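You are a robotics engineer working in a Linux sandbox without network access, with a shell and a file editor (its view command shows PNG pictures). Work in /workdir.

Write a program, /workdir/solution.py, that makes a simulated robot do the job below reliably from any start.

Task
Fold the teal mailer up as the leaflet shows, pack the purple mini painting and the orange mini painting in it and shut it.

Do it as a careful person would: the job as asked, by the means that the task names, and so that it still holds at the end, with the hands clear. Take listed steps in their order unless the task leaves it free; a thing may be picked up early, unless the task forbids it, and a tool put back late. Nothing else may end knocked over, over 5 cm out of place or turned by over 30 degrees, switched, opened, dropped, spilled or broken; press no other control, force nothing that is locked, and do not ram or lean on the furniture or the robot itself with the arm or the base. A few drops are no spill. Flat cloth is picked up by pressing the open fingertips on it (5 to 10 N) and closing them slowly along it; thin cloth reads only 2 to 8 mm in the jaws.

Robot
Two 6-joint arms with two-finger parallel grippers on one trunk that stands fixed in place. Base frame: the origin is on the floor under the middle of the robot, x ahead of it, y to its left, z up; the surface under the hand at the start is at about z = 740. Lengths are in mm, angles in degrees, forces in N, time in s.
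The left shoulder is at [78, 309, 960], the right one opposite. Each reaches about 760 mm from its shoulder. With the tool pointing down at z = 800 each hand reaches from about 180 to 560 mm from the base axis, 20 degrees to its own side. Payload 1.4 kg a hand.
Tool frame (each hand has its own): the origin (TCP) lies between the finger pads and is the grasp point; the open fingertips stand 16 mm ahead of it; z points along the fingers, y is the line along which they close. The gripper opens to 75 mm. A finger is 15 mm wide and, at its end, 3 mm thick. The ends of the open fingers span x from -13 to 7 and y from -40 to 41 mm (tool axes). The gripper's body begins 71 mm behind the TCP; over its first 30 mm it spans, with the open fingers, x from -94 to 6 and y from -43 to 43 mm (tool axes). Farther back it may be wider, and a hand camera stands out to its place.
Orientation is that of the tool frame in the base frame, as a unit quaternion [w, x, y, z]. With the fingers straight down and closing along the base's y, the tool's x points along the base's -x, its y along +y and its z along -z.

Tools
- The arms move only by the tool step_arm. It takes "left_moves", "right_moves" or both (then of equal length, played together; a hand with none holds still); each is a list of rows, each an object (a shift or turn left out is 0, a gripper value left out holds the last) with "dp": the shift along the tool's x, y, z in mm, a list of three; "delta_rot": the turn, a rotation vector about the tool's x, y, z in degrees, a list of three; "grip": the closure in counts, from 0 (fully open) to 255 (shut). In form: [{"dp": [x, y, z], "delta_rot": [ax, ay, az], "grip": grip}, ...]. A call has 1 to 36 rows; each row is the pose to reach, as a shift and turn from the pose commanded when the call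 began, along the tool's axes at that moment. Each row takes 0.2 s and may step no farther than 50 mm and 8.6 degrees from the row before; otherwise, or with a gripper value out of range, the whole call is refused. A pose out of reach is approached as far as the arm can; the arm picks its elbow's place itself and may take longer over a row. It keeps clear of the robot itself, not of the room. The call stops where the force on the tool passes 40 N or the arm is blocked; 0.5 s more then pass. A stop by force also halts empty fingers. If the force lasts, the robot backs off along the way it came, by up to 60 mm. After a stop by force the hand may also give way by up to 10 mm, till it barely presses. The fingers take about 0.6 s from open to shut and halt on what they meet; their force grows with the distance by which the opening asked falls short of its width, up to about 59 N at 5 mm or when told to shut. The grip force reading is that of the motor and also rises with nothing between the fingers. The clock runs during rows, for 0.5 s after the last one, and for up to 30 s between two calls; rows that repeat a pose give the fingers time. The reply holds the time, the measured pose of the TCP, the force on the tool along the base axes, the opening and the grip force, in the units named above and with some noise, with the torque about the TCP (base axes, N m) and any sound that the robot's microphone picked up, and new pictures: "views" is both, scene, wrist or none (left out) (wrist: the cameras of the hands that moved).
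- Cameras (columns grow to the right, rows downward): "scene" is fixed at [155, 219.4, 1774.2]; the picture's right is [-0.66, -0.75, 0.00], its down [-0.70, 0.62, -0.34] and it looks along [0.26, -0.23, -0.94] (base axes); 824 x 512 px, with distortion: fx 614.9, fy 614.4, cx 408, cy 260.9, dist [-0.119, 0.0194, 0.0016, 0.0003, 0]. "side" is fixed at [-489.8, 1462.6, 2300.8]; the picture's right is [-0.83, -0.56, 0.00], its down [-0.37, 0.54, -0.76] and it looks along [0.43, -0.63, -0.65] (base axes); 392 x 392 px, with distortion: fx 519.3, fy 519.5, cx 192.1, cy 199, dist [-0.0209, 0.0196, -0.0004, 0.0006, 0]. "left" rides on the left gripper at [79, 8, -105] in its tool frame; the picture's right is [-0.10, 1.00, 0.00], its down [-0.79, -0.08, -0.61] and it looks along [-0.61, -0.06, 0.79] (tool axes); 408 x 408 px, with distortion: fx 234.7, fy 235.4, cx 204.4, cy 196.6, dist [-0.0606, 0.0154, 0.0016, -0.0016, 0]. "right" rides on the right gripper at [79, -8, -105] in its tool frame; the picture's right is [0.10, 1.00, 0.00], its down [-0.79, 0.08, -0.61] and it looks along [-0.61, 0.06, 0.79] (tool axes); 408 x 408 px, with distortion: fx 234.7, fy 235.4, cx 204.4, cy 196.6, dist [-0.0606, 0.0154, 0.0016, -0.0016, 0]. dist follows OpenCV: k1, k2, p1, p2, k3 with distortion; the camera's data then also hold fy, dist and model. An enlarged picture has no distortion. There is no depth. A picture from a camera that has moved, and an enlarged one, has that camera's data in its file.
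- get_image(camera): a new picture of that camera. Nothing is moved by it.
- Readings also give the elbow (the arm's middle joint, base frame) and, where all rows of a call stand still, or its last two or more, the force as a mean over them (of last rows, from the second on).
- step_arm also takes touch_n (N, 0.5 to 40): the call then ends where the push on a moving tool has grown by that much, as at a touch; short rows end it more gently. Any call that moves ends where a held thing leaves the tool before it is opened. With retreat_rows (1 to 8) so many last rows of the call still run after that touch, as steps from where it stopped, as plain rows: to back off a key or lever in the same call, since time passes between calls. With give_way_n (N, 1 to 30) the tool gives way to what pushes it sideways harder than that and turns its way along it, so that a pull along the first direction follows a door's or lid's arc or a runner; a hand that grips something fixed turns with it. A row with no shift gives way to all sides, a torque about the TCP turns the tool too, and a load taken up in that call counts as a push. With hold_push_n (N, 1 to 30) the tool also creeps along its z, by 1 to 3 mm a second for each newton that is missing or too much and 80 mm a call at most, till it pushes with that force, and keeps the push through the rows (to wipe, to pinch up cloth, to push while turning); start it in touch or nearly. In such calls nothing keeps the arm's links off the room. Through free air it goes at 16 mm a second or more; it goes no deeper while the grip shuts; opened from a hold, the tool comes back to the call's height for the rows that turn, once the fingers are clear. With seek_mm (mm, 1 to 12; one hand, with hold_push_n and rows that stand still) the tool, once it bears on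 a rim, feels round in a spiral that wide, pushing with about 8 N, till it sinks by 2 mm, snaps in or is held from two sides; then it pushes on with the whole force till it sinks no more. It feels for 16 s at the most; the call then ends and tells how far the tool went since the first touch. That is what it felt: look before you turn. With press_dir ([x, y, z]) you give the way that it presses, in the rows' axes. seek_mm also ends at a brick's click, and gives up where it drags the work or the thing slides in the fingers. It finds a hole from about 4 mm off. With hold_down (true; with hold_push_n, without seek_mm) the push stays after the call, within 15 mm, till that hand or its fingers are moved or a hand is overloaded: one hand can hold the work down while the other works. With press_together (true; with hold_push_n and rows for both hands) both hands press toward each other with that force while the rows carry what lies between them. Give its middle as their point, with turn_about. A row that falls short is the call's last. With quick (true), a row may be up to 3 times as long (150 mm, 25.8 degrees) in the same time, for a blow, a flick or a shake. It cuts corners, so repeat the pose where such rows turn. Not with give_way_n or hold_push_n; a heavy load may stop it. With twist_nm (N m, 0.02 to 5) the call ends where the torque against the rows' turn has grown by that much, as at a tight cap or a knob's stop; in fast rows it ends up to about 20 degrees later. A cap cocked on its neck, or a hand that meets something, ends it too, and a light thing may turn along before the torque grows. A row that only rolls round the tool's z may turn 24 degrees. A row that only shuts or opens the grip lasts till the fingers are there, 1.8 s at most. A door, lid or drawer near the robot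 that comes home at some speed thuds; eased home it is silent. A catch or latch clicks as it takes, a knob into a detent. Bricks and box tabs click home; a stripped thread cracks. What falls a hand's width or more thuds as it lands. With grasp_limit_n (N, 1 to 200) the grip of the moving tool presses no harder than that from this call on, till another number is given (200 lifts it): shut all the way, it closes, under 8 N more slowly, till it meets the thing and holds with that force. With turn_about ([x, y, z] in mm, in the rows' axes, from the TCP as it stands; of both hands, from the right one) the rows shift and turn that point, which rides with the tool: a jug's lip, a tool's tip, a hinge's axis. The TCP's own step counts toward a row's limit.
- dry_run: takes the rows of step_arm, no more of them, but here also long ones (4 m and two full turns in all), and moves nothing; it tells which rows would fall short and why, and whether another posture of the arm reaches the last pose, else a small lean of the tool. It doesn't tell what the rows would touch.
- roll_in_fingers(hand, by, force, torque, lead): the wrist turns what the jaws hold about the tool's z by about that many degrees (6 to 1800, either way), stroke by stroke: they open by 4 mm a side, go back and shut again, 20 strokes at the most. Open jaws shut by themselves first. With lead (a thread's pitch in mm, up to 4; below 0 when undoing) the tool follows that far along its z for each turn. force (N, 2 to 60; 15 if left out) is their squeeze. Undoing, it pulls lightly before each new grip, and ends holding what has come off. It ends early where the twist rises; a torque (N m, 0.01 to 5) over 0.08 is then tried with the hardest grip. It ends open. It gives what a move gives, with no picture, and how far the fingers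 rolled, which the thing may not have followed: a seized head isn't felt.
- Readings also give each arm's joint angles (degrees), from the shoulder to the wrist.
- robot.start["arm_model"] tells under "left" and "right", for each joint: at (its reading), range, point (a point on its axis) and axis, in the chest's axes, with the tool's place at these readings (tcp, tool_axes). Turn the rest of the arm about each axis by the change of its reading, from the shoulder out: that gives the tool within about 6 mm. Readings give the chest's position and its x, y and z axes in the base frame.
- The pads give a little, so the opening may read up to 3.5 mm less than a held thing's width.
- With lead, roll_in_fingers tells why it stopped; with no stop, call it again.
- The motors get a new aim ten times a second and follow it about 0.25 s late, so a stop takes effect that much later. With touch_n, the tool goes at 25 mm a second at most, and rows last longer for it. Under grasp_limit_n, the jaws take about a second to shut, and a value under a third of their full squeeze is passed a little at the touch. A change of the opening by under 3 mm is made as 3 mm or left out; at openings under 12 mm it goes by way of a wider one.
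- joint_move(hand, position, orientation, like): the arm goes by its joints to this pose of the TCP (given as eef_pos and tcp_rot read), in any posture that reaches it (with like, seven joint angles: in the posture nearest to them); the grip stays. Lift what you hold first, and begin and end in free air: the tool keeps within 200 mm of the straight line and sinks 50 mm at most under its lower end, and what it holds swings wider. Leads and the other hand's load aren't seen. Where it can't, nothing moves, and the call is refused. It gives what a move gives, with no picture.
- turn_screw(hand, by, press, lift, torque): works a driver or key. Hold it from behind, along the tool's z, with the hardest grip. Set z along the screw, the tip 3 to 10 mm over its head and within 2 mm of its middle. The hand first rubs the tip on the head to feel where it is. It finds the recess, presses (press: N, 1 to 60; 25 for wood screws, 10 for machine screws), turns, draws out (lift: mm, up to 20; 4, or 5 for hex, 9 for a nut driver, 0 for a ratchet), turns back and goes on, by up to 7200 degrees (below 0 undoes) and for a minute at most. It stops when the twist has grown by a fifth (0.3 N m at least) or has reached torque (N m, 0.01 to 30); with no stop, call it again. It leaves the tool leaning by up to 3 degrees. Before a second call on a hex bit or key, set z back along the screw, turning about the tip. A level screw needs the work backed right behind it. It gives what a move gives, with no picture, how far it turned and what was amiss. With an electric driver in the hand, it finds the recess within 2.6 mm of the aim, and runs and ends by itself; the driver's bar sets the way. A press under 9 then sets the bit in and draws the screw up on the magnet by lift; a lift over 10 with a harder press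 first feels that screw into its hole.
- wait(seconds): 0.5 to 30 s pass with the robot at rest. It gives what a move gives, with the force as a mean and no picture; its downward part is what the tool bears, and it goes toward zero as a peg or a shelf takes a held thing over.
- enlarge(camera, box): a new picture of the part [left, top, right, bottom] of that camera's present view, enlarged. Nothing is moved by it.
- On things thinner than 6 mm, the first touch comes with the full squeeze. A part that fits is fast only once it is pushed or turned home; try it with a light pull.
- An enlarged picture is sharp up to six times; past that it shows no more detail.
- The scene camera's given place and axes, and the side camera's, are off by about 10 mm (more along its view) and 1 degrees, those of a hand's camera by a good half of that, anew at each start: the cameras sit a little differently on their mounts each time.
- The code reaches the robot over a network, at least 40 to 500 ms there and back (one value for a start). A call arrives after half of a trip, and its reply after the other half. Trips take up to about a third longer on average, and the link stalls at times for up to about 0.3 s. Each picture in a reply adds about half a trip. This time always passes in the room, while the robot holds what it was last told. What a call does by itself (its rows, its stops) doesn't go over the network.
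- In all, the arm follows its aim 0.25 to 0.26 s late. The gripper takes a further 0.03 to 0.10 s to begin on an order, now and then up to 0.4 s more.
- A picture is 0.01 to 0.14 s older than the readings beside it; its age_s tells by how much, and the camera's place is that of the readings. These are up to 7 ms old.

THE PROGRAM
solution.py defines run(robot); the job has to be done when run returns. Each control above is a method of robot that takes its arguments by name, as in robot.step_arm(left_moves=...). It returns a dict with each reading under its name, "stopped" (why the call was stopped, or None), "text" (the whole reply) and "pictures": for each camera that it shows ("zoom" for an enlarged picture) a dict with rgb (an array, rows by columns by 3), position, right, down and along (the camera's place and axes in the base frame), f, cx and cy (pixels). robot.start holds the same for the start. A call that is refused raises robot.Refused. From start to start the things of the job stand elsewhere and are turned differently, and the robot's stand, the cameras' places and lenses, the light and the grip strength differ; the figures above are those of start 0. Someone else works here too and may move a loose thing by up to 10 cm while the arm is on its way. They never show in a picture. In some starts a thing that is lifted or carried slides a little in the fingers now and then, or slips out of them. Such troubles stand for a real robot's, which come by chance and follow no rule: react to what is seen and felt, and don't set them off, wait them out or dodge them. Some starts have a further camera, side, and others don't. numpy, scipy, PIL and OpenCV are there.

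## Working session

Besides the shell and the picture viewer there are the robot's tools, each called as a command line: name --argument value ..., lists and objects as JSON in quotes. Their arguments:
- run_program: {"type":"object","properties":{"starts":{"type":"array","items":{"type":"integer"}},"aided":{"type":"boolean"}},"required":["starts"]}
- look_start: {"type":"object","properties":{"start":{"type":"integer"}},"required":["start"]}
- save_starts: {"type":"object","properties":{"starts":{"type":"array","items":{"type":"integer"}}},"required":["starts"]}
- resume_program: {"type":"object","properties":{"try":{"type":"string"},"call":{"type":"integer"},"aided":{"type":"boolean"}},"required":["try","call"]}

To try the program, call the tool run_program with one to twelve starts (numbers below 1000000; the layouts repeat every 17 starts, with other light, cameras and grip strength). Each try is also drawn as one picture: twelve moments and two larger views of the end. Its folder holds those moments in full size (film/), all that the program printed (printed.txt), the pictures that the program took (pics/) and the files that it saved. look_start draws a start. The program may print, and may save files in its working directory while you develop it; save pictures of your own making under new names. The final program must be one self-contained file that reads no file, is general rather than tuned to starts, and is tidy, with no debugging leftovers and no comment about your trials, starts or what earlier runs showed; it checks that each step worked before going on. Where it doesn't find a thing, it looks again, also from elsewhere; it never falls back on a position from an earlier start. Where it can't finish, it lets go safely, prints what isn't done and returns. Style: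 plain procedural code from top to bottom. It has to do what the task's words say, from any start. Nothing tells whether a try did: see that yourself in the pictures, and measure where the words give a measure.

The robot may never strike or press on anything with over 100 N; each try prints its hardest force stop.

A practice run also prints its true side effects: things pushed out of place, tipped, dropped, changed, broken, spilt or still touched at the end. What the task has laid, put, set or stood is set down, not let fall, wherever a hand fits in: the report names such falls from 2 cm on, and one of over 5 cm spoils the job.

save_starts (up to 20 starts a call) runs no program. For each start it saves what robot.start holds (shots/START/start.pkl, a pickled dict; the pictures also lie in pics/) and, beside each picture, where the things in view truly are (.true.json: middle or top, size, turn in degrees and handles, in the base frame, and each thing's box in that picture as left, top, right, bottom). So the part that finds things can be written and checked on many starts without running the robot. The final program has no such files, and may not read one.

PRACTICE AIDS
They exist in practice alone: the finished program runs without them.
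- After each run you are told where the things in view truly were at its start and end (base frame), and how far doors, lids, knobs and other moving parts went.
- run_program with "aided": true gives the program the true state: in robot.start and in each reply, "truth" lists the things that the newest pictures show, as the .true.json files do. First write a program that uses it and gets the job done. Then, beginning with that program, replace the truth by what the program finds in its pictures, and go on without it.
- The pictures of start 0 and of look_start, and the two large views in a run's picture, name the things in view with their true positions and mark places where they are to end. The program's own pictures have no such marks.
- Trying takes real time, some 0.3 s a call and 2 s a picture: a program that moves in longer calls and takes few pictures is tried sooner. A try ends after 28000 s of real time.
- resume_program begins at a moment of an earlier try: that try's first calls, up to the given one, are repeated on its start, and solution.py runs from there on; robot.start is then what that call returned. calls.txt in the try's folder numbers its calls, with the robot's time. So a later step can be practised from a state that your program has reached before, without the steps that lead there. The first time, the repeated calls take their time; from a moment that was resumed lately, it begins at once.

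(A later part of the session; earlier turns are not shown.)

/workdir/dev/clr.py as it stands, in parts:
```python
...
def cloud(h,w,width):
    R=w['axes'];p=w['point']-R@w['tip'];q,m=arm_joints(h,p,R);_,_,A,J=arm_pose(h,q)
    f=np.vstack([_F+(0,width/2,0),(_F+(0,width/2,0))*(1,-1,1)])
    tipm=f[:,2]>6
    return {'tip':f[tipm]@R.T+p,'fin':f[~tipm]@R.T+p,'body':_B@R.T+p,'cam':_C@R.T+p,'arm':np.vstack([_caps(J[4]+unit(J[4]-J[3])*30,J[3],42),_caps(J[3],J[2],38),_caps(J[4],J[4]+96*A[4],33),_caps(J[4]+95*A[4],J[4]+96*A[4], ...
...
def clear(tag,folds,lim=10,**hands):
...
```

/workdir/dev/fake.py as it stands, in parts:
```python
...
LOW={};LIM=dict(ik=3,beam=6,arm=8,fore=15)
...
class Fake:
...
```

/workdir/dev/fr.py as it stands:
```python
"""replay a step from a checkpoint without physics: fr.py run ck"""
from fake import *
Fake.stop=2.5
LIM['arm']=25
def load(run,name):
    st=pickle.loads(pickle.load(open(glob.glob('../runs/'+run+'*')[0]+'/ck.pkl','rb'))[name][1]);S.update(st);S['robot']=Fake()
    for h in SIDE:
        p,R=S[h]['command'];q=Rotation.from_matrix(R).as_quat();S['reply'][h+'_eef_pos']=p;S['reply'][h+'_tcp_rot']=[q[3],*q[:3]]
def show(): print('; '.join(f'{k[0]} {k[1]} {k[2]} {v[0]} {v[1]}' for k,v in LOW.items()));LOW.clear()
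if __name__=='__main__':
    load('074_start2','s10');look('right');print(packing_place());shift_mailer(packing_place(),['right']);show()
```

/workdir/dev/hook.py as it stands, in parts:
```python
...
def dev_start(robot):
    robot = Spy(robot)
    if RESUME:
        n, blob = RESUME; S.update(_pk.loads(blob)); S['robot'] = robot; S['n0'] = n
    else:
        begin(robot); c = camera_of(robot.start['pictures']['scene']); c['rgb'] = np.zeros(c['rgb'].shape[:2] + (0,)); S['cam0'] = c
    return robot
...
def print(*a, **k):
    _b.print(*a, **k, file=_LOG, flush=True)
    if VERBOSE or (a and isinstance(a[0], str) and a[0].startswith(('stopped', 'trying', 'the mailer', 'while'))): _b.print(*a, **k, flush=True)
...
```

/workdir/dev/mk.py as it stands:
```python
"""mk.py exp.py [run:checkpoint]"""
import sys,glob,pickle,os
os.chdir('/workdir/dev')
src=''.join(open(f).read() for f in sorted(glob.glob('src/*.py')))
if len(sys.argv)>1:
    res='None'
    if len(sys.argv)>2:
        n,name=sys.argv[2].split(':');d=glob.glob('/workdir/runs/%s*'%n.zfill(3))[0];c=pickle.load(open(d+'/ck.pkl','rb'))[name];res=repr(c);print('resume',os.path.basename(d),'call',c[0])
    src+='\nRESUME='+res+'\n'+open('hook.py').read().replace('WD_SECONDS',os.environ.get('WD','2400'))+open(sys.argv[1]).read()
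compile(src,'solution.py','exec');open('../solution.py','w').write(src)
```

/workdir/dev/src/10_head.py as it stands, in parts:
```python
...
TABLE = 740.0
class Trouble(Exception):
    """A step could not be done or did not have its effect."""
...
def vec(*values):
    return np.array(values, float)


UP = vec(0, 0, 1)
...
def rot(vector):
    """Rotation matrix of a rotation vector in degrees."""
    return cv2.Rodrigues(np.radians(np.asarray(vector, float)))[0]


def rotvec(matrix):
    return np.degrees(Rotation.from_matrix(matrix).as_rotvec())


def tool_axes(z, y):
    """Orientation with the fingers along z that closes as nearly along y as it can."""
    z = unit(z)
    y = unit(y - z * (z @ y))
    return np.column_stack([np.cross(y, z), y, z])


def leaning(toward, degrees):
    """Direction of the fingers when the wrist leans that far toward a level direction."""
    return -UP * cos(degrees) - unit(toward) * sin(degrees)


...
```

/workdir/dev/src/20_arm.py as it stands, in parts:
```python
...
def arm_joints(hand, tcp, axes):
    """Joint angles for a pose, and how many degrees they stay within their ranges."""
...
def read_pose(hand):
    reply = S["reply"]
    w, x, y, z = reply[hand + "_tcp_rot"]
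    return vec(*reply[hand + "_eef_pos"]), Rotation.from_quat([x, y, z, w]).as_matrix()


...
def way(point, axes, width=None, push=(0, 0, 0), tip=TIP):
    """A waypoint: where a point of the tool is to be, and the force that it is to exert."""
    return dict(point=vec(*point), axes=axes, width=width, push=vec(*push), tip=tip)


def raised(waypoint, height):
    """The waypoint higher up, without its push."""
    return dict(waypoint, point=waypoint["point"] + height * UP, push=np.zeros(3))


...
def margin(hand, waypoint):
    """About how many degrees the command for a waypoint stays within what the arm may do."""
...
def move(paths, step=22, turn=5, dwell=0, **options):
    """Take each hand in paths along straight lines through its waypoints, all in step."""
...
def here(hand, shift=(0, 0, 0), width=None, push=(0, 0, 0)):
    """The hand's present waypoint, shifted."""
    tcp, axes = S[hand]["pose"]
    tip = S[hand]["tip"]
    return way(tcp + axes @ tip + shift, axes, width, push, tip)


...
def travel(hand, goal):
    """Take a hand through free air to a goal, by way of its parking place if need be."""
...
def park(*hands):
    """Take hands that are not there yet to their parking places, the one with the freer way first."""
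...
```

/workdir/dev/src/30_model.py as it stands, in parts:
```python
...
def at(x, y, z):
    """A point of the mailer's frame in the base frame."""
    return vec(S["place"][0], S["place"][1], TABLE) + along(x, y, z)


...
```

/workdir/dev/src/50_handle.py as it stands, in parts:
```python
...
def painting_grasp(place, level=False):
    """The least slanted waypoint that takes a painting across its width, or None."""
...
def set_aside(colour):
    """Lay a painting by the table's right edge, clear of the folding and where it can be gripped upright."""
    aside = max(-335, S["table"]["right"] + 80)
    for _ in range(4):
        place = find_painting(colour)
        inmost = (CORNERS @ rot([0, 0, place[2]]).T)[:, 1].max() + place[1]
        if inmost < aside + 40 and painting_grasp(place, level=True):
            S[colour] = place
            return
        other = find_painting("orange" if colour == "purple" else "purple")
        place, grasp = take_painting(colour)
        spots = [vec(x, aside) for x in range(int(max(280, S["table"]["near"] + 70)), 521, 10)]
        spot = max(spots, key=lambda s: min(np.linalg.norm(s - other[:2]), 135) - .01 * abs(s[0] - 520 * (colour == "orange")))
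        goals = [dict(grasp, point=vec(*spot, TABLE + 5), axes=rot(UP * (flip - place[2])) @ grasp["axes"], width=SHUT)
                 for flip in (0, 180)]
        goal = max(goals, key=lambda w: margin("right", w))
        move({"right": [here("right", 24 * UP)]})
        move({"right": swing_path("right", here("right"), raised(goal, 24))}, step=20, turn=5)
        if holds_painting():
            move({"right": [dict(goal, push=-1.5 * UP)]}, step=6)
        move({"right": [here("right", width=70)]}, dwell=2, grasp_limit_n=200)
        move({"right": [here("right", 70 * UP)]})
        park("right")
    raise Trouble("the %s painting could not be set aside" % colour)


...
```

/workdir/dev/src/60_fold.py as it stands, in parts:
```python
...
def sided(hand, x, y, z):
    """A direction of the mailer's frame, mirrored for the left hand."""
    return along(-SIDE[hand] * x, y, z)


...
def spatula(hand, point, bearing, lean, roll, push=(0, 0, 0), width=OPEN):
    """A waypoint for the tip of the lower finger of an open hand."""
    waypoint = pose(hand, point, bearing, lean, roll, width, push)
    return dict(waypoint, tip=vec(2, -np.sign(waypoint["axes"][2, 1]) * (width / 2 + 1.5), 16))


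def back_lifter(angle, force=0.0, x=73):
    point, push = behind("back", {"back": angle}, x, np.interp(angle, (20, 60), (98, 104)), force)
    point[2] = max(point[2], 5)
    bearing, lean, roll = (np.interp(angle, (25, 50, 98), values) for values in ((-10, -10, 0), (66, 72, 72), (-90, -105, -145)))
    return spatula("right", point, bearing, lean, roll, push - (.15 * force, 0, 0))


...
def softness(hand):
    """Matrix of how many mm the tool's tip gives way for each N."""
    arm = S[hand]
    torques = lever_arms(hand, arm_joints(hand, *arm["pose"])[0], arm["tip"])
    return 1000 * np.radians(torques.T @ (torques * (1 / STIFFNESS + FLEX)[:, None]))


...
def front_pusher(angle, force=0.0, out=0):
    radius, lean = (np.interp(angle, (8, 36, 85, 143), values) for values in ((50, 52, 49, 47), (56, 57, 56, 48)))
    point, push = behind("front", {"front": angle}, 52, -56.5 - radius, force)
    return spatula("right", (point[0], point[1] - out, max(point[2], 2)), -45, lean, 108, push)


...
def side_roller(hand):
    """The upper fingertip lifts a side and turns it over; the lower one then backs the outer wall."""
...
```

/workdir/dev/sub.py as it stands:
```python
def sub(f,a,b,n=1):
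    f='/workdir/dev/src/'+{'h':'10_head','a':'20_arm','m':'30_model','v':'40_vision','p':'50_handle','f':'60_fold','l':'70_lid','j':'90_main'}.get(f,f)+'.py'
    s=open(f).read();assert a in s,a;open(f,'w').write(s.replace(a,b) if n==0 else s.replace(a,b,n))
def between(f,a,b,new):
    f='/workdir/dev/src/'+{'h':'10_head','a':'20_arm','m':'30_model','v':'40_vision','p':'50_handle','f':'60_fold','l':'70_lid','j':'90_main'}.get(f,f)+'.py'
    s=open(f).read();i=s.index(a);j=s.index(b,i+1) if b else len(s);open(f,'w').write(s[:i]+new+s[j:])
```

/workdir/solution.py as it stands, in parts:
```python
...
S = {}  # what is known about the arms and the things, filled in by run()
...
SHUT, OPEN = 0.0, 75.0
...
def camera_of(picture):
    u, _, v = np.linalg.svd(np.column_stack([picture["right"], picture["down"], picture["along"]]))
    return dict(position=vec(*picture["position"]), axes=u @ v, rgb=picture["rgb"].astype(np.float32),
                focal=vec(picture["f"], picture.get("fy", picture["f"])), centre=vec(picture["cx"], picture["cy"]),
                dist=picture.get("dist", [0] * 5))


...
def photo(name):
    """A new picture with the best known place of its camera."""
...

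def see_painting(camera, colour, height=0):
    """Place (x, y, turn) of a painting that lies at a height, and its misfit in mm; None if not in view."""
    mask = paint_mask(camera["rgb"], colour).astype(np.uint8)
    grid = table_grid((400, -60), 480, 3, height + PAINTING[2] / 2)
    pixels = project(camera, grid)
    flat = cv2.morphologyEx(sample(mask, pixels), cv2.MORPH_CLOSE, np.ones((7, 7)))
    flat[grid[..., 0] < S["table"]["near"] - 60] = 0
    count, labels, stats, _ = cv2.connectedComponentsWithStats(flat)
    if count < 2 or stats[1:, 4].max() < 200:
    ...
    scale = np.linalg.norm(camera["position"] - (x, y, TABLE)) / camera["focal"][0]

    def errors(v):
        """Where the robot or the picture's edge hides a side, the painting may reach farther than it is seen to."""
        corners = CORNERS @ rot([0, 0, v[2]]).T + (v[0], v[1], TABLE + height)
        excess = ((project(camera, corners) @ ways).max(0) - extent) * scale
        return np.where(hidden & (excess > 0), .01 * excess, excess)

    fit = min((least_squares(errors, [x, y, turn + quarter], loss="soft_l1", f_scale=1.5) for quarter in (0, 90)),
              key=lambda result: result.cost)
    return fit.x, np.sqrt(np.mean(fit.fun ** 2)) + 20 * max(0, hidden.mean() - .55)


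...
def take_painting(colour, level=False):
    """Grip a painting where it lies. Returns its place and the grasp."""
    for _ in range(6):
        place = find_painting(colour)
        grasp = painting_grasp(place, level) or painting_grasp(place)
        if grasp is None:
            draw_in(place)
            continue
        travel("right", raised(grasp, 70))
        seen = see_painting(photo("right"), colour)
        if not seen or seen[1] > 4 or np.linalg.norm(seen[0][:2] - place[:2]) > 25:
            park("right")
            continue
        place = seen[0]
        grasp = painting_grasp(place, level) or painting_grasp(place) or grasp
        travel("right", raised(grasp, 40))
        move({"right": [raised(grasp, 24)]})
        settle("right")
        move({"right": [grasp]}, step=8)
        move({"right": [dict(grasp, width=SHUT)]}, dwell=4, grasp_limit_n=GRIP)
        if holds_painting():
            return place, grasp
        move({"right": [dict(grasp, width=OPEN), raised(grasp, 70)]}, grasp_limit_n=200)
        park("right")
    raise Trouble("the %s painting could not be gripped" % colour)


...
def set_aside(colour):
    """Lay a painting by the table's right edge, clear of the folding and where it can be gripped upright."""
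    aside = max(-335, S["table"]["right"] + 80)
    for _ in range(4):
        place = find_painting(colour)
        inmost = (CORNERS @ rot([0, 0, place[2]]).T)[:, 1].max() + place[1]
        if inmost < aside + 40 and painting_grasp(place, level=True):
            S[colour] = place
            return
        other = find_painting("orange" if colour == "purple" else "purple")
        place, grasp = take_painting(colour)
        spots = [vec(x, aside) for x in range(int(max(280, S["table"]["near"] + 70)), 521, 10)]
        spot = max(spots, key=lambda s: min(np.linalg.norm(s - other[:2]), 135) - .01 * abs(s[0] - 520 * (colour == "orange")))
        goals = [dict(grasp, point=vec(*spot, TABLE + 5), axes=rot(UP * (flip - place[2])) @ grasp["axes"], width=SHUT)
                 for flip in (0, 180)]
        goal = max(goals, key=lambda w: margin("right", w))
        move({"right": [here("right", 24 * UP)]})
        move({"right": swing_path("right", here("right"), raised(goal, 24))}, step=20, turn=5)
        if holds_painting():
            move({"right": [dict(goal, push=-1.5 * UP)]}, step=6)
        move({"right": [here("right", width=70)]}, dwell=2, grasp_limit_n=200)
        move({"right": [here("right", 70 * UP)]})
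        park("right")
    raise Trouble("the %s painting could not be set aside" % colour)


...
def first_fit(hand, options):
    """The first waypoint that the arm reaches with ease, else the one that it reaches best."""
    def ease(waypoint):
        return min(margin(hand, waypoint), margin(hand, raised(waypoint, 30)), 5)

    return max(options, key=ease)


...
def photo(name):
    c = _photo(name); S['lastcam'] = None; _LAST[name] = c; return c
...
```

View /workdir/runs/078_start27/film.png

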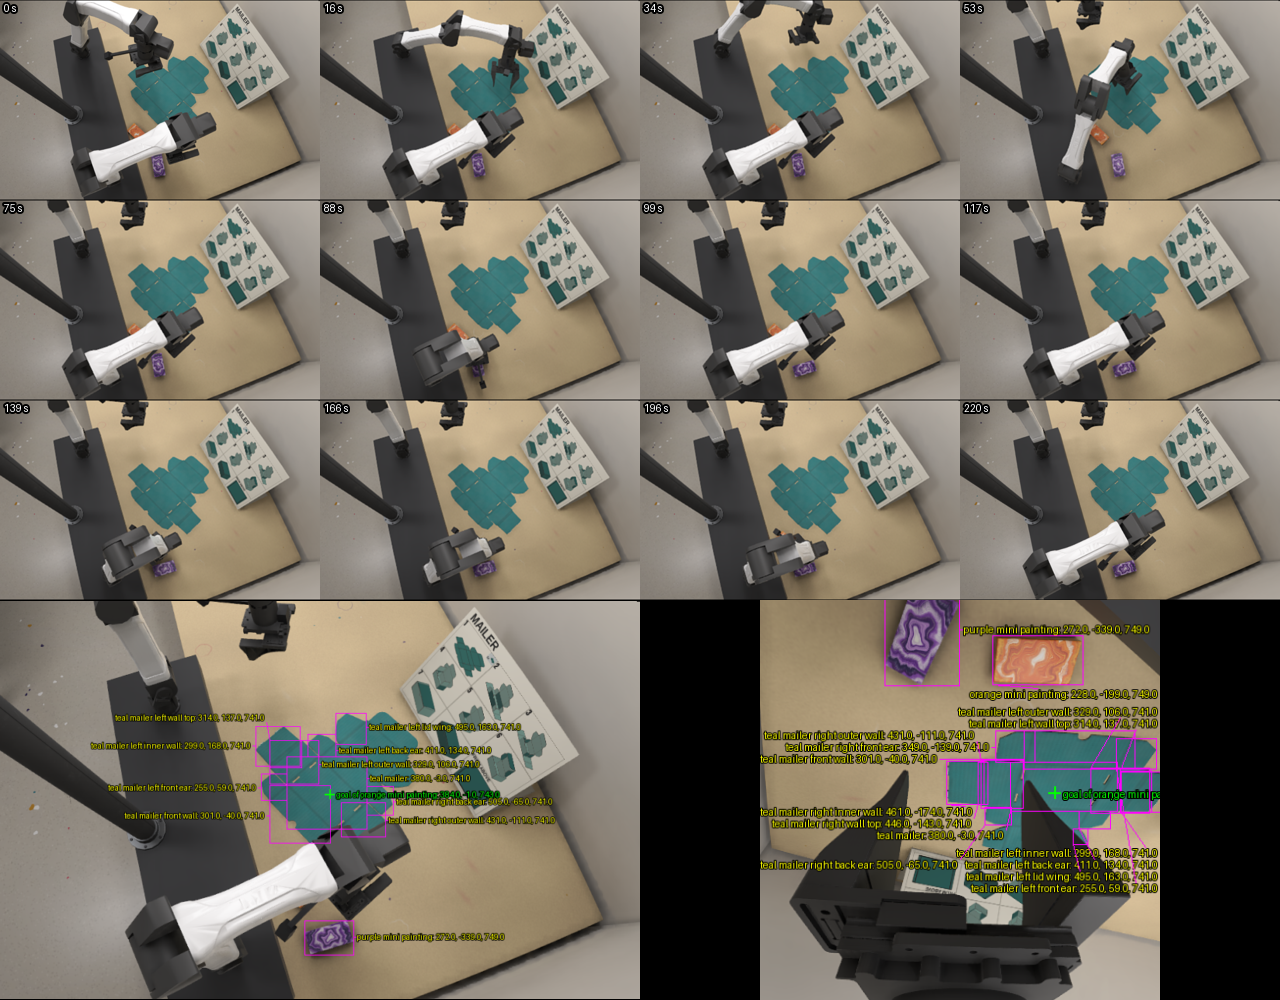

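```bash
cd /workdir/dev; cat clr.py | head -20; cat > t1.py <<'EOF'
from fr import *
load('078_start27','s1')
place=vec(228,-199,-62)
g=painting_grasp(place);print(g and (g['axes'][:,2], margin('right',g)))
for x in (280,350,420,520):
  print(x,[round(margin('right',dict(g,point=vec(x,-335,TABLE+5),axes=rot(UP*(f-place[2]))@g['axes']))) for f in range(-180,180,20)])
EOF
python3 t1.py
```

```text
import glob
exec(''.join(open(f).read() for f in sorted(glob.glob('/workdir/dev/src/*.py'))))
from scipy.spatial import cKDTree
np.set_printoptions(precision=0,suppress=True,linewidth=200)
def _box(x0,x1,y0,y1,z0,z1,s=5):
    g=np.stack(np.meshgrid(*[np.linspace(a,b,max(2,int((b-a)/s)+1)) for a,b in((x0,x1),(y0,y1),(z0,z1))],indexing='ij'),-1)
    m=np.ones(g.shape[:3],bool);m[1:-1,1:-1,1:-1]=0;return g[m]
ZS=[-60,-50,-47,-40,-30,-20,-10,0,16]
_F=np.vstack([_box(np.interp(z,ZS,[-95,-95,-95,-73,-55,-42,-31,-20,-3]),7,0,np.interp(z,ZS,[23,23,21,17,13,9.5,7,5,2.5]),z,z,2.5) for z in np.arange(16,-60,-2.)])
def _caps(a,b,r):
    L=np.linalg.norm(b-a);d=(b-a)/L;u=unit(np.cross(d,vec(.3,.5,.8)));v=np.cross(d,u)
    return np.array([a+d*s+r*(u*cos(t)+v*sin(t)) for s in np.arange(0,L+1,8) for t in range(0,360,15)])
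_B=np.vstack([_box(-95,7,-43,43,-84,-56),_caps(vec(-44,0,-84),vec(-44,0,-200),29),_box(-95,-70,-15,15,-105,-84)])
_C=np.vstack([_caps(vec(-16,0,-119),vec(75,0,-119),5),_box(72,99,-20,20,-132,-104)])
def cloud(h,w,width):
    R=w['axes'];p=w['point']-R@w['tip'];q,m=arm_joints(h,p,R);_,_,A,J=arm_pose(h,q)
    f=np.vstack([_F+(0,width/2,0),(_F+(0,width/2,0))*(1,-1,1)])
    tipm=f[:,2]>6
    return {'tip':f[tipm]@R.T+p,'fin':f[~tipm]@R.T+p,'body':_B@R.T+p,'cam':_C@R.T+p,'arm':np.vstack([_caps(J[4]+unit(J[4]-J[3])*30,J[3],42),_caps(J[3],J[2],38),_caps(J[4],J[4]+96*A[4],33),_caps(J[4]+95*A[4],J[4]+96*A[4],16)])},q,m
def pdist(P,name,fr):
(array([-0.,  0., -1.]), np.float64(3.1851780283289486))
280 [-40, -9, -4, 3, 13, 15, 20, 26, 27, 25, 25, 24, 17, 12, 9, 1, -14, -48]
350 [-48, -20, 5, 27, 36, 39, 35, 30, 28, 30, 34, 41, 41, 35, 31, 8, -18, -46]
420 [-52, -26, -1, 22, 42, 32, 23, 16, 13, 14, 20, 29, 41, 49, 28, 5, -19, -45]
520 [-55, -31, -7, 16, 27, 5, -27, -49, -59, -57, -43, -17, 18, 37, 25, 3, -20, -44]
```

```bash
cd /workdir/dev; cat sub.py; rm -f ../solution.py; python3 - <<'EOF'
from sub import *
sub('p','''        spots = [vec(x, aside) for x in range(int(max(280, S["table"]["near"] + 70)), 521, 10)]
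        spot = max(spots, key=lambda s: min(np.linalg.norm(s - other[:2]), 135) - .01 * abs(s[0] - 520 * (colour == "orange")))
        goals = [dict(grasp, point=vec(*spot, TABLE + 5), axes=rot(UP * (flip - place[2])) @ grasp["axes"], width=SHUT)
                 for flip in (0, 180)]
        goal = max(goals, key=lambda w: margin("right", w))
''','''        spots = [vec(x, aside, TABLE + 5) for x in range(int(max(280, S["table"]["near"] + 70)), 521, 10)]
        spots.sort(key=lambda s: .01 * abs(s[0] - 520 * (colour == "orange")) - min(np.linalg.norm(s[:2] - other[:2]), 135))
        goal = first_fit("right", [dict(grasp, point=spot, axes=rot(UP * (turn + flip - place[2])) @ grasp["axes"], width=SHUT)
                                   for spot in spots for turn in (0, 25, -25, 50, -50) for flip in (0, 180)])
''')
sub('p','''        seen = see_painting(photo("right"), colour)
        if not seen or seen[1] > 4''','''        seen = see_painting(photo("right"), colour, guess=place)
        if not seen or seen[1] > 4''')
sub('v','def see_painting(camera, colour, height=0):','def see_painting(camera, colour, height=0, guess=None):')
sub('v','''    fit = min((least_squares(errors, [x, y, turn + quarter], loss="soft_l1", f_scale=1.5) for quarter in (0, 90)),
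              key=lambda result: result.cost)
    return fit.x, np.sqrt(np.mean(fit.fun ** 2)) + 20 * max(0, hidden.mean() - .55)
''','''    fit = min((least_squares(errors, first, loss="soft_l1", f_scale=1.5)
               for first in ([(x, y, turn), (x, y, turn + 90)] if guess is None else [guess])), key=lambda result: result.cost)
    print('   paint', colour, fit.x, guess, round(np.sqrt(np.mean(fit.fun ** 2)), 1), round(hidden.mean(), 2))
    return fit.x, np.sqrt(np.mean(fit.fun ** 2)) + 20 * max(0, hidden.mean() - .55)
''')
EOF
cat > t1.py <<'EOF'
from fr import *
import json
np.set_printoptions(precision=1,suppress=True)
load('078_start20','s0')
def cam(n):
    j=json.load(open('../runs/078_start20/pics/%s_right.json'%n));print(list(j)[:20]) if n=='059' else 0
    j['rgb']=cv2.imread('../runs/078_start20/pics/%s_right.png'%n)[...,::-1]
    return camera_of(j)
a=see_painting(cam('059'),'purple');print(a)
print(see_painting(cam('068'),'purple'))
print(see_painting(cam('068'),'purple',guess=a[0]))
EOF
python3 t1.py
```

```text
def sub(f,a,b,n=1):
    f='/workdir/dev/src/'+{'h':'10_head','a':'20_arm','m':'30_model','v':'40_vision','p':'50_handle','f':'60_fold','l':'70_lid','j':'90_main'}.get(f,f)+'.py'
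    s=open(f).read();assert a in s,a;open(f,'w').write(s.replace(a,b) if n==0 else s.replace(a,b,n))
def between(f,a,b,new):
    f='/workdir/dev/src/'+{'h':'10_head','a':'20_arm','m':'30_model','v':'40_vision','p':'50_handle','f':'60_fold','l':'70_lid','j':'90_main'}.get(f,f)+'.py'
    s=open(f).read();i=s.index(a);j=s.index(b,i+1) if b else len(s);open(f,'w').write(s[:i]+new+s[j:])
['position', 'right', 'down', 'along', 'f', 'cx', 'cy', 'fy', 'dist', 'model', 'age_s']
   paint purple [ 203.4 -155.9  162.7] None 3.5 0.28
(array([ 203.4, -155.9,  162.7]), np.float64(3.48523453927533))
   paint purple [ 205.1 -158.8  166.9] None 8.5 0.33
(array([ 205.1, -158.8,  166.9]), np.float64(8.489270583122074))
   paint purple [ 205.1 -158.8  166.9] [ 203.4 -155.9  162.7] 8.5 0.33
(array([ 205.1, -158.8,  166.9]), np.float64(8.48927322026112))
```

```bash
cd /workdir/dev; python3 - <<'EOF'
from sub import *
sub('p','''        seen = see_painting(photo("right"), colour, guess=place)
        if not seen or seen[1] > 4 or np.linalg.norm(seen[0][:2] - place[:2]) > 25:
            park("right")
            continue
        place = seen[0]
''','''        seen = see_painting(photo("right"), colour)
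        if not seen or np.linalg.norm(seen[0][:2] - place[:2]) > 20:
            park("right")
            continue
        if seen[1] < 4:
            place = seen[0]
''')
sub('v','def see_painting(camera, colour, height=0, guess=None):','def see_painting(camera, colour, height=0):')
between('v','''    fit = min((least_squares(errors, first''','''    return fit.x, np.sqrt(np.mean(fit.fun ** 2)) + 20''','''    fit = min((least_squares(errors, [x, y, turn + quarter], loss="soft_l1", f_scale=1.5) for quarter in (0, 90)),
              key=lambda result: result.cost)
''')
EOF
cat > t1.py <<'EOF'
# feasibility of set_aside over many painting places
from fr import *
import clr
load('078_start27','s1');Fake.stop=50
LIM.update(ik=0,beam=0,fore=5,arm=0)
clr.holds_painting=lambda:True
S['folds']={}
rnd=np.random.default_rng(1)
bad=0
for k in range(150):
    place=vec(rnd.uniform(190,540),rnd.uniform(-430,-60),rnd.uniform(0,180));other=vec(rnd.uniform(250,500),-335,0)
    col=('purple','orange')[k%2];calls=[0]
    def find(c):
        if c!=col: return other
        calls[0]+=1
        if calls[0]>2: raise KeyError
        return place
    clr.find_painting=find;clr.photo=lambda n:None;clr.see_painting=lambda *a:(place,1)
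    S['table']=dict(near=120,far=700,right=-540);LOW.clear()
    try: park('right');set_aside(col)
    except KeyError: pass
    except Trouble as e: print(place,'TROUBLE',e,[l.split(' in ')[-1] for l in __import__('traceback').format_exc().split('\n') if 'File' in l][-4:]);load('078_start27','s1')
    if LOW: print(place,painting_grasp(place) is None,end=' ');show()
EOF
time python3 t1.py
```

```text
[ 217. -249.   38.] TROUBLE the right arm can't reach a waypoint ['<module>', 'set_aside', 'move']
real	0m21.397s
user	0m21.536s
sys	0m0.032s
```

```bash
cd /workdir/dev; cat > t2.py <<'EOF'
from fr import *
import clr
load('078_start27','s1');Fake.stop=50
clr.holds_painting=lambda:True
S['folds']={}
place=vec(217,-249,38)
g=painting_grasp(place);np.set_printoptions(precision=2);print(g['axes'],[margin('right',raised(g,z)) for z in (0,24,70)])
_m=clr.move
def mv(paths,**k):
    for h,p in paths.items(): print([round(arm_joints(h, w["point"] - w["axes"] @ w["tip"], w["axes"])[1]) for w in p],p[-1]['point'], arm_joints(h, p[-1]["point"] - p[-1]["axes"] @ p[-1]["tip"], p[-1]["axes"])[0])
    _m(paths,**k)
clr.move=mv
for col in ('purple','orange'):
  for ox in (280,400,500):
    n=[0]
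    def find(c):
        if c!=col: return vec(ox,-335,0)
        n[0]+=1
        if n[0]>2: raise KeyError
        return place
    clr.find_painting=find;clr.photo=lambda n:None;clr.see_painting=lambda *a:(place,1)
    load('078_start27','s1');S['folds']={}
    try: set_aside(col)
    except KeyError: print('ok')
    except Trouble as e: print(e);break
EOF
python3 t2.py | tail -22
```

```text
[42, 41] [ 217. -249.  785.] [ 25.11  18.78  43.56  42.29  -3.31 -12.46]
[41] [ 217. -249.  769.] [ 25.11  21.89  44.4   38.35  -3.31 -12.46]
[40] [ 217. -249.  745.] [ 25.11  26.9   45.19  32.55  -3.31 -12.46]
[40] [ 217. -249.  745.] [ 25.11  26.9   45.19  32.55  -3.31 -12.46]
[41] [ 217. -249.  769.] [ 25.11  21.89  44.4   38.35  -3.31 -12.46]
[44, 47, 45, 44, 43] [ 280. -335.  769.] [-6.41 31.26 28.36 45.29 -1.66 -6.19]
[47] [ 280. -335.  745.] [-6.41 35.28 29.06 40.58 -1.66 -6.19]
[47] [ 280. -335.  745.] [-6.41 35.28 29.06 40.58 -1.66 -6.19]
[33] [ 280. -335.  815.] [-6.41 24.51 25.61 54.79 -1.66 -6.19]
[30, 27, 24, 21, 18] [ 290. -260.  960.] [ 11.57  -3.47  18.17  70.43   1.16 -13.38]
ok
[22, 26, 32, 38] [ 217. -249.  815.] [ 25.11  13.55  41.33  49.76  -3.31 -12.46]
[42, 41] [ 217. -249.  785.] [ 25.11  18.78  43.56  42.29  -3.31 -12.46]
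[41] [ 217. -249.  769.] [ 25.11  21.89  44.4   38.35  -3.31 -12.46]
[40] [ 217. -249.  745.] [ 25.11  26.9   45.19  32.55  -3.31 -12.46]
[40] [ 217. -249.  745.] [ 25.11  26.9   45.19  32.55  -3.31 -12.46]
[41] [ 217. -249.  769.] [ 25.11  21.89  44.4   38.35  -3.31 -12.46]
[47, 44, 41, 38, 35, 32, 29, 26, 23, 20, 17, 14, 11, 8] [ 510. -335.  769.] [  3.96  73.49 -53.1   80.15 -10.74 -45.05]
[10] [ 510. -335.  745.] [  3.96  75.37 -51.38  76.55 -10.74 -45.05]
[10] [ 510. -335.  745.] [  3.96  75.37 -51.38  76.55 -10.74 -45.05]
[-2] [ 510. -335.  815.] [  3.96  72.47 -61.52  89.59 -10.74 -45.05]
the right arm can't reach a waypoint
```

```bash
cd /workdir/dev; python3 - <<'EOF'
from sub import *
sub('p','''move({"right": [here("right", 70 * UP)]})
        park("right")
    raise Trouble("the %s painting could not be set aside"''','''move({"right": [here("right", 35 * UP)]})
        park("right")
    raise Trouble("the %s painting could not be set aside"''')
EOF
python3 t1.py; for s in 32 23 18; do echo "#### $s"; sed -n '/ck s4/,/ck s5/p' ../runs/078_start$s/log.txt | cut -c1-420 | head -34; done
```

```text
#### 32
== ck s4 279 t553
===== lifting the back wall real 488 cpu 22 
  see [345.1  32.  -90.1] {'front': -1, 'back': 43, 'right back ear': 26}
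  T556 seen box [354.0, 33.0, 741.0] -90.0 0 BW=44 RBE=24
  see [403.5  18.7 -67. ] {'front': -1, 'back': 42}
  T580 seen box [412.0, 20.0, 741.0] -66.0 0 BW=42 RBE=24
   t606 r [ 70.3 -52.    3.4] e[-1.7  1.8  0.4] o60.5/12.0
   t624 r [ 71.6 -51.2   2.5] e[-0.5  2.6 -0.5] o59.2/12.2
  T624 pinch box [415.0, 22.0, 741.0] -66.0 0 BW=42 FW=32 RBE=24
  see [405.9  20.8 -66.5] {'front': 12, 'back': 41, 'right back ear': 25}
  T635 seen box [415.0, 22.0, 741.0] -66.0 0 BW=42 FW=12 RBE=24
   t662 r [ 70.1 -52.2   3.8] e[-1.8  1.6  0.8] o62.0/5.6
   t680 r [ 70.2 -51.8   2.4] e[-1.8  2.1 -0.6] o57.4/12.4
  T680 pinch box [417.0, 23.0, 741.0] -66.0 0 BW=42 FW=45 RBE=24
  see [407.9  21.8 -66.1] {'front': 23, 'back': 41, 'right back ear': 25}
  T690 seen box [417.0, 23.0, 741.0] -66.0 0 BW=42 FW=23 RBE=24
  >> stopped in row 9 (right hand): the force on the tool passed its limit at 40 N (the readings are from after the stop); the commanded pose is now the measured one
trying again, as a move was cut short: stopped in row 9 (right hand): the force on the tool passed its limit at 40 N (the readings are from after the stop); the commanded pose is now the measured one
  see [409.3  22.  -66.3] {'front': 23, 'back': 41, 'right back ear': 25}
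  T741 seen box [418.0, 24.0, 741.0] -66.0 0 BW=42 FW=23 RBE=24
   t768 r [  48.6 -111.5    5.4] e[ -6.3 -15.8   1. ] o74.7/0.1
  T768 in box [419.0, 23.0, 741.0] -66.0 0 BW=42 FW=23 RBE=24
[23:F0.6 e2,2,2][32:F0.6 e1,-0,-0][41:F0.9 e1,-2,-3][49:F1.3 e2,-6,-6][49:F1.7 e1,-5,-5][49:F2.0 e2,-4,-4][58:F2.6 e1,-7,-7][58:F3.2 e1,-7,-6][58:F3.7 e1,-6,-6][67:F4.8 e2,-9,-8][67:F5.3 e2,-4,-5]  >> stopped in row 1 (right hand): the arm was blocked (hand on something outside); the commanded pose is now the measured one
trying again, as a move was cut short: stopped in row 1 (right hand): the arm was blocked (hand on something outside); the commanded pose is now the measured one
  see [414.6  22.1 -65.4] {'front': 29, 'back': 41, 'right back ear': 25}
  T807 seen box [423.0, 24.0, 741.0] -65.0 0 BW=42 FW=29 RBE=24
stopped, as the right arm can't reach a waypoint
not done: folding the front wall up; folding the back wall up; folding the right ears in; folding the left ears in; locking the right side; locking the left side; packing the purple painting; packing the orange painting; folding the wings and the flap in; shutting the lid
#### 23
== ck s4 312 t541
===== lifting the back wall real 504 cpu 23 
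  see [345.9  39.8 -91.4] {'front': -3, 'back': 43, 'right back ear': 24}
  T543 seen box [357.0, 40.0, 741.0] -91.0 0 BW=43 RBE=23
  see [401.8  14.5 -66. ] {'front': -3, 'back': 43}
  T569 seen box [413.0, 14.0, 741.0] -66.0 0 BW=43 RBE=22
   t593 r [ 71.7 -52.5   3.1] e[-1.1  1.6  0.1] o60.0/10.6
   t600 r [ 72.4 -49.3   1.1] e[-0.3  4.8 -1.9] o53.2/0.1
  T600 pinch box [416.0, 17.0, 742.0] -65.0 0 BW=42 FW=4 RBE=22
  see [404.2  17.2 -65.4] {'front': 2, 'back': 43, 'right back ear': 24}
  T610 seen box [416.0, 17.0, 741.0] -65.0 0 BW=42 FW=5 RBE=22
   t636 r [ 70.6 -52.2   2.9] e[-1.9  1.1 -0.1] o62.8/6.1
   t652 r [ 71.7 -51.2   2.4] e[-0.9  2.1 -0.6] o59.6/7.1
  T652 pinch box [418.0, 18.0, 741.0] -65.0 0 BW=42 FW=36 RBE=22
  see [406.6  18.6 -65.1] {'front': 16, 'back': 42, 'right back ear': 24}
  T662 seen box [418.0, 18.0, 742.0] -65.0 0 BW=42 FW=16 RBE=22
  >> stopped in row 9 (right hand): the force on the tool passed its limit at 40 N (the readings are from after the stop); the commanded pose is now the measured one
trying again, as a move was cut short: stopped in row 9 (right hand): the force on the tool passed its limit at 40 N (the readings are from after the stop); the commanded pose is now the measured one
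  see [407.3  18.8 -65.4] {'front': 15, 'back': 41, 'right back ear': 24}
  T709 seen box [419.0, 19.0, 741.0] -65.0 0 BW=41 FW=16 RBE=22
   t736 r [  53.4 -105.3    5.2] e[-3.6  1.   3.2] o74.6/0.1
  T736 in box [419.0, 19.0, 741.0] -65.0 0 BW=41 FW=18 RBE=22
[15:F0.7 e1,1,1][24:F1.0 e1,-3,-1][34:F1.5 e2,-5,-3][34:F1.9 e2,-5,-3][34:F2.3 e2,-4,-2][43:F2.6 e1,-5,-3][43:F2.9 e2,-5,-3][43:F3.2 e2,-4,-2][52:F3.6 e2,-5,-4][52:F3.9 e2,-5,-4][52:F4.2 e2,-4,-3][62:F4.7 e2,-6,-5][62:F4.9 e2,-2,-1][71:F5.0 e2,-0,-0][80:F5.1 e2,-1,-2][90:F5.0 e4,1,-2][99:F4.7 e2,1,-2][109:F3.3 e4,5,1][118:F2.3 e4,3,1][127:F1.7 e3,2,1][137:F2.3 e3,-0,2][146:F4.0 e2,-2,4]   t768 r [ 54.4 -21.7  35.2] e
  T768 held box [420.0, 19.0, 741.0] -65.0 0 BW=41 FW=142 LFE=-15 RBE=22 RFE=-15
  T777 rest box [420.0, 19.0, 741.0] -65.0 0 BW=41 FW=84 RBE=22
  see [406.5  18.6 -64.7] {'front': 101, 'back': 42, 'right back ear': 24}
  T785 seen box [420.0, 19.0, 741.0] -65.0 0 BW=41 FW=84 RBE=22
== ck s5 436 t785
#### 18
== ck s4 240 t499
===== lifting the back wall real 443 cpu 18 
  see [340.2  48.5 -93.5] {'front': -2, 'back': 51, 'right back ear': 20}
  T502 seen box [338.0, 52.0, 741.0] -93.0 0 BW=50 RBE=19 RLW=-6
  see [400.8  18.9 -67.8] {'front': -4, 'back': 49}
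  T528 seen box [398.0, 25.0, 741.0] -67.0 0 BW=50 RBE=19 RLW=-6
   t556 r [ 71.  -53.1   1.2] e[-1.4  1.  -1.8] o60.2/10.4
   t574 r [ 71.4 -53.    0.9] e[-1.1  1.1 -2.1] o59.2/10.6
  T574 pinch box [400.0, 26.0, 741.0] -67.0 0 BW=49 FW=32 RBE=19 RLW=-6
  see [402.   19.8 -67.4] {'front': 12, 'back': 49, 'right back ear': 21}
  T585 seen box [400.0, 26.0, 741.0] -67.0 0 BW=49 FW=14 RBE=19 RLW=-6
   t612 r [ 71.9 -53.3   1. ] e[-1.1  0.1 -2. ] o59.8/7.1
   t630 r [ 72.9 -53.7   0.3] e[-0.1 -0.3 -2.7] o58.5/8.1
  T630 pinch box [401.0, 27.0, 742.0] -67.0 0 BW=49 FW=48 RBE=19 RLW=-6
  see [402.7  20.6 -67.4] {'front': 24, 'back': 49, 'right back ear': 20}
  T641 seen box [401.0, 27.0, 741.0] -67.0 0 BW=49 FW=24 RBE=19 RLW=-6
   t669 r [  52.8 -126.8    1.5] e[  0.8 -20.   -3.7] o74.1/0.1
  T669 in box [401.0, 26.0, 741.0] -67.0 0 BW=49 FW=24 RBE=19 RLW=-6
[24:F1.0 e-1,-3,2][33:F1.2 e-1,-2,-1][41:F1.4 e-0,-4,-2][50:F1.8 e0,-6,-5][50:F2.2 e0,-6,-5][50:F2.5 e-0,-4,-4][59:F3.1 e0,-7,-6][59:F3.7 e0,-6,-5][59:F3.9 e0,-3,-2][68:F4.1 e-0,-1,-2][76:F4.4 e-0,-1,-2][85:F4.2 e-0,1,-1][94:F3.5 e0,3,-1][102:F2.6 e1,3,-1][111:F2.2 e1,0,-2][120:F2.3 e0,-2,-4][129:F2.4 e1,-3,-3][137:F1.8 e0,-2,-3][146:F2.7 e-1,-4,-1]   t706 r [ 51.6 -24.2  31.3] e[-0.4 -3.9 -0.6] o74.5/0.1 l [-0.1 35.
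  T706 held box [402.0, 26.0, 741.0] -67.0 0 BW=49 FW=139 LFE=-8 RBE=19 RFE=-8 RLW=-6
  T717 rest box [402.0, 26.0, 741.0] -67.0 0 BW=49 FW=82 RBE=19 RLW=-6
  see [403.9  20.3 -67.4] {'front': 83, 'back': 49, 'right back ear': 20}
  T726 seen box [402.0, 26.0, 741.0] -67.0 0 BW=49 FW=82 RBE=19 RLW=-6
== ck s5 334 t726
```

```bash
cd /workdir/runs; for d in 078*; do echo "#### $d"; sed 's/\[[0-9]*:F[^]]*\]//g' $d/log.txt | grep -B1 -E "T[0-9]+ (in|grip|tipped) " | grep -E "^ +t[0-9]" | cut -c1-70 | tr -s ' ' | tr '\n' '|'; echo; done
```

```text
#### 078_start17
 t276 r [93.4 93.8 19.3] e[-4.3 1.8 9.8] o2.5/20.1| t325 r [74.7 96.1 3.4] e[ 1.7 -2. -1.8] o75.0/0.1| t464 r [ 51. -107.4 1.5] e[-1.7 -2.4 -0.5] o75.0/0.1| t549 r [104.5 138. 48.7] e[ 0.5 -2.6 -3.5] o0.0/43.9| t836 l [-79.1 67.7 153.2] e[-0.3 0.7 -1.7] o2.5/30.6| t923 l [-78.8 66.3 153.1] e[-0. -0.7 -1.8] o2.5/29.2| t1013 r [ 79.5 65. 150.1] e[ 0.7 -2.1 -4.8] o2.5/30.8|
#### 078_start18
 t394 r [95.3 94. 17. ] e[-2.4 2. 7.6] o2.4/22.4| t452 r [74.9 99.8 4. ] e[ 1.9 1.7 -1.3] o74.8/0.1| t669 r [ 52.8 -126.8 1.5] e[ 0.8 -20. -3.7] o74.1/0.1| t772 r [104.7 134.2 52.3] e[ 0.7 -2.6 -5.6] o0.0/36.6| t1109 l [-78.9 66.9 149.9] e[-0.1 -0.2 -5. ] o2.4/33.0| t1221 r [ 79.8 65.2 149.2] e[ 1. -1.9 -5.7] o2.4/32.0|
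#### 078_start20

#### 078_start23
 t452 r [95.1 92. 16.5] e[-2.6 -0. 7.1] o2.4/21.0| t503 r [71.5 97.1 6. ] e[-1.5 -0.9 0.1] o75.0/0.0| t736 r [ 53.4 -105.3 5.2] e[-3.6 1. 3.2] o74.6/0.1| t824 r [105.1 141.3 43.5] e[ 1.1 -2.6 -2.7] o0.0/38.8| t1114 l [-79. 68.2 153.3] e[-0.2 1.2 -1.6] o2.4/30.8| t1202 r [ 79.7 66.2 150.4] e[ 0.8 -0.9 -4.5] o2.4/30.8|
#### 078_start27

#### 078_start31
 t304 r [92.6 93.1 19.3] e[-5.1 1.1 9.9] o2.2/23.2| t352 r [73.8 99.4 3.7] e[ 0.8 1.3 -1.5] o75.0/0.1| t546 r [ 52.5 -109. 1. ] e[ 3.8 -7.4 -2.5] o74.7/0.0| t630 r [103.6 136.2 49.3] e[-0.4 -2.5 -5.7] o0.0/39.7| t918 l [-79.9 66.3 154.8] e[-1.1 -0.8 -0.1] o2.5/28.2| t1004 r [ 79.7 66.7 153.6] e[ 0.9 -0.4 -1.3] o2.4/28.9|
#### 078_start32
 t458 r [96.4 93.4 13.6] e[-1.3 1.4 4.2] o2.5/20.0| t511 r [74.8 98.1 2.9] e[ 1.8 -0.1 -2.3] o75.0/0.1| t768 r [ 48.6 -111.5 5.4] e[ -6.3 -15.8 1. ] o74.7/0.1|
#### 078_start33
 t362 r [94.7 94.4 16.3] e[-3. 2.4 6.9] o2.6/22.5| t412 r [74.9 99.3 2.6] e[ 1.9 1.1 -2.6] o75.0/0.0| t555 r [ 52.6 -106.7 2.6] e[1.9 0.5 0.6] o75.0/0.1| t643 r [105.4 138.3 46.3] e[ 1.4 -2.2 -5.9] o0.0/38.4| t937 l [-78.2 70.6 153.5] e[ 0.6 3.6 -1.4] o2.4/32.9| t1029 r [ 82.2 66.1 148.9] e[ 3.4 -0.9 -6. ] o2.6/32.4|
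```

```bash
cd /workdir/dev; cat > t2.py <<'EOF'
from fr import *
np.set_printoptions(precision=1)
load('078_start18','s4');S['place']=vec(402.7,20.6,-67.4)
def low(w,name):
    c,q,m=cloud('right',w,w['width']);print(name,'z',round(w['point'][2]-TABLE,1),{k:round(v[:,2].min()-TABLE,1) for k,v in c.items()},q,round(m))
    S['right']['pose']=(w['point']-w['axes']@w['tip'],w['axes']);S['right']['tip']=w['tip'];return softness('right')
K=low(front_pusher(10,out=25),'front');R=rot([0,0,S['place'][2]]);print(R.T@K@R)
S['place']=vec(345,30,-90);R=rot([0,0,S['place'][2]])
K=low(back_lifter(8,x=120),'back');print(R.T@K@R)
K=low(spatula("right", (130, 90, 5), 5, 60, -90, width=40),'ear');print(R.T@K@R)
S['place']=vec(366,20,-90)
K=low(dict(side_roller('right')(0), point=at(0, 0, 0) + sided('right', 220, 0, 5)),'side');print(R.T@K@R)
EOF
python3 t2.py; ls ../runs/078_start18/pics | awk -F_ '$1>330 && $1<420' | grep -v json | tr '\n' ' '
```

```text
front z 5.3 {'tip': np.float64(3.2), 'fin': np.float64(7.6), 'body': np.float64(41.0), 'cam': np.float64(62.4), 'arm': np.float64(98.0)} [ 36.2  30.5  75.  -67.2  25.6 -90.8] 10
[[ 4.9  0.3 -1.6]
 [ 0.3  7.6  5.3]
 [-1.6  5.3  5.2]]
back z 5.0 {'tip': np.float64(4.1), 'fin': np.float64(6.7), 'body': np.float64(30.6), 'cam': np.float64(71.2), 'arm': np.float64(66.4)} [  7.6  51.   19.2 -14.4  60.6  37.9] 27
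[[ 2.8  1.3 -1.6]
 [ 1.3  7.3  1.2]
 [-1.6  1.2  4.6]]
ear z 5.0 {'tip': np.float64(4.1), 'fin': np.float64(7.8), 'body': np.float64(22.4), 'cam': np.float64(66.3), 'arm': np.float64(81.6)} [ 7.6 58.5 -2.5 29.6 59.9  5.1] 28
[[ 3.2  0.6 -1.9]
 [ 0.6  6.4  0.6]
 [-1.9  0.6  4.8]]
side z 5.0 {'tip': np.float64(1.4), 'fin': np.float64(6.1), 'body': np.float64(12.0), 'cam': np.float64(51.2), 'arm': np.float64(83.4)} [-8.7 44.  30.2 14.1 53.4 -3.9] 35
[[ 2.7  1.2 -1.7]
 [ 1.2  6.4  0.6]
 [-1.7  0.6  3.6]]
332_zoom.png 337_right.png 351_zoom.png 373_zoom.png 378_zoom.png 381_right.png 383_right.png 393_right.png 402_zoom.png 416_zoom.png 
```

```bash
cd /workdir/dev; cat > x1.py <<'EOF'
VERBOSE=True
def run(robot):
    dev_start(robot)
    park('left','right')
    for (p,bear,lean,roll,df) in (((430,-200),(0,-1,0),65,90,.5),((400,-200),(-1,-.3,0),55,90,.5),((430,-200),(0,-1,0),35,90,1),((430,-200),(0,-1,0),65,90,2)):
        w=way((*p,TABLE+2),tool_axes(leaning(vec(*bear),lean),np.cross(UP,vec(*bear)))@rot(roll*UP),SHUT)
        if margin('right',w)<3: w['axes']=w['axes']@rot(180*UP)
        print('margin',margin('right',w))
        travel('right',raised(w,50));move({'right':[w]},step=6)
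        out=[]
        for f in np.arange(df,24,df):
            try:
                g=dict(w,push=-f*UP);q=None
                move({'right':[g]})
            except Trouble as e: print(f,e);break
            c=S['right']['command'];r=read_pose('right')
            out.append('%.1f: %.0fmm %.1fdeg q%s F%s'%(f,np.linalg.norm(c[0]-r[0]),np.linalg.norm(rotvec(c[1].T@r[1])),arm_joints('right',*c)[0]-arm_joints('right',*r)[0],np.array(S['reply']['right_contact_force'])))
        print('\n'.join(out[-3:]))
        move({'right':[raised(w,50)]})
EOF
python3 mk.py x1.py 078_start32:s4
```

```text
resume 078_start32 call 279
```

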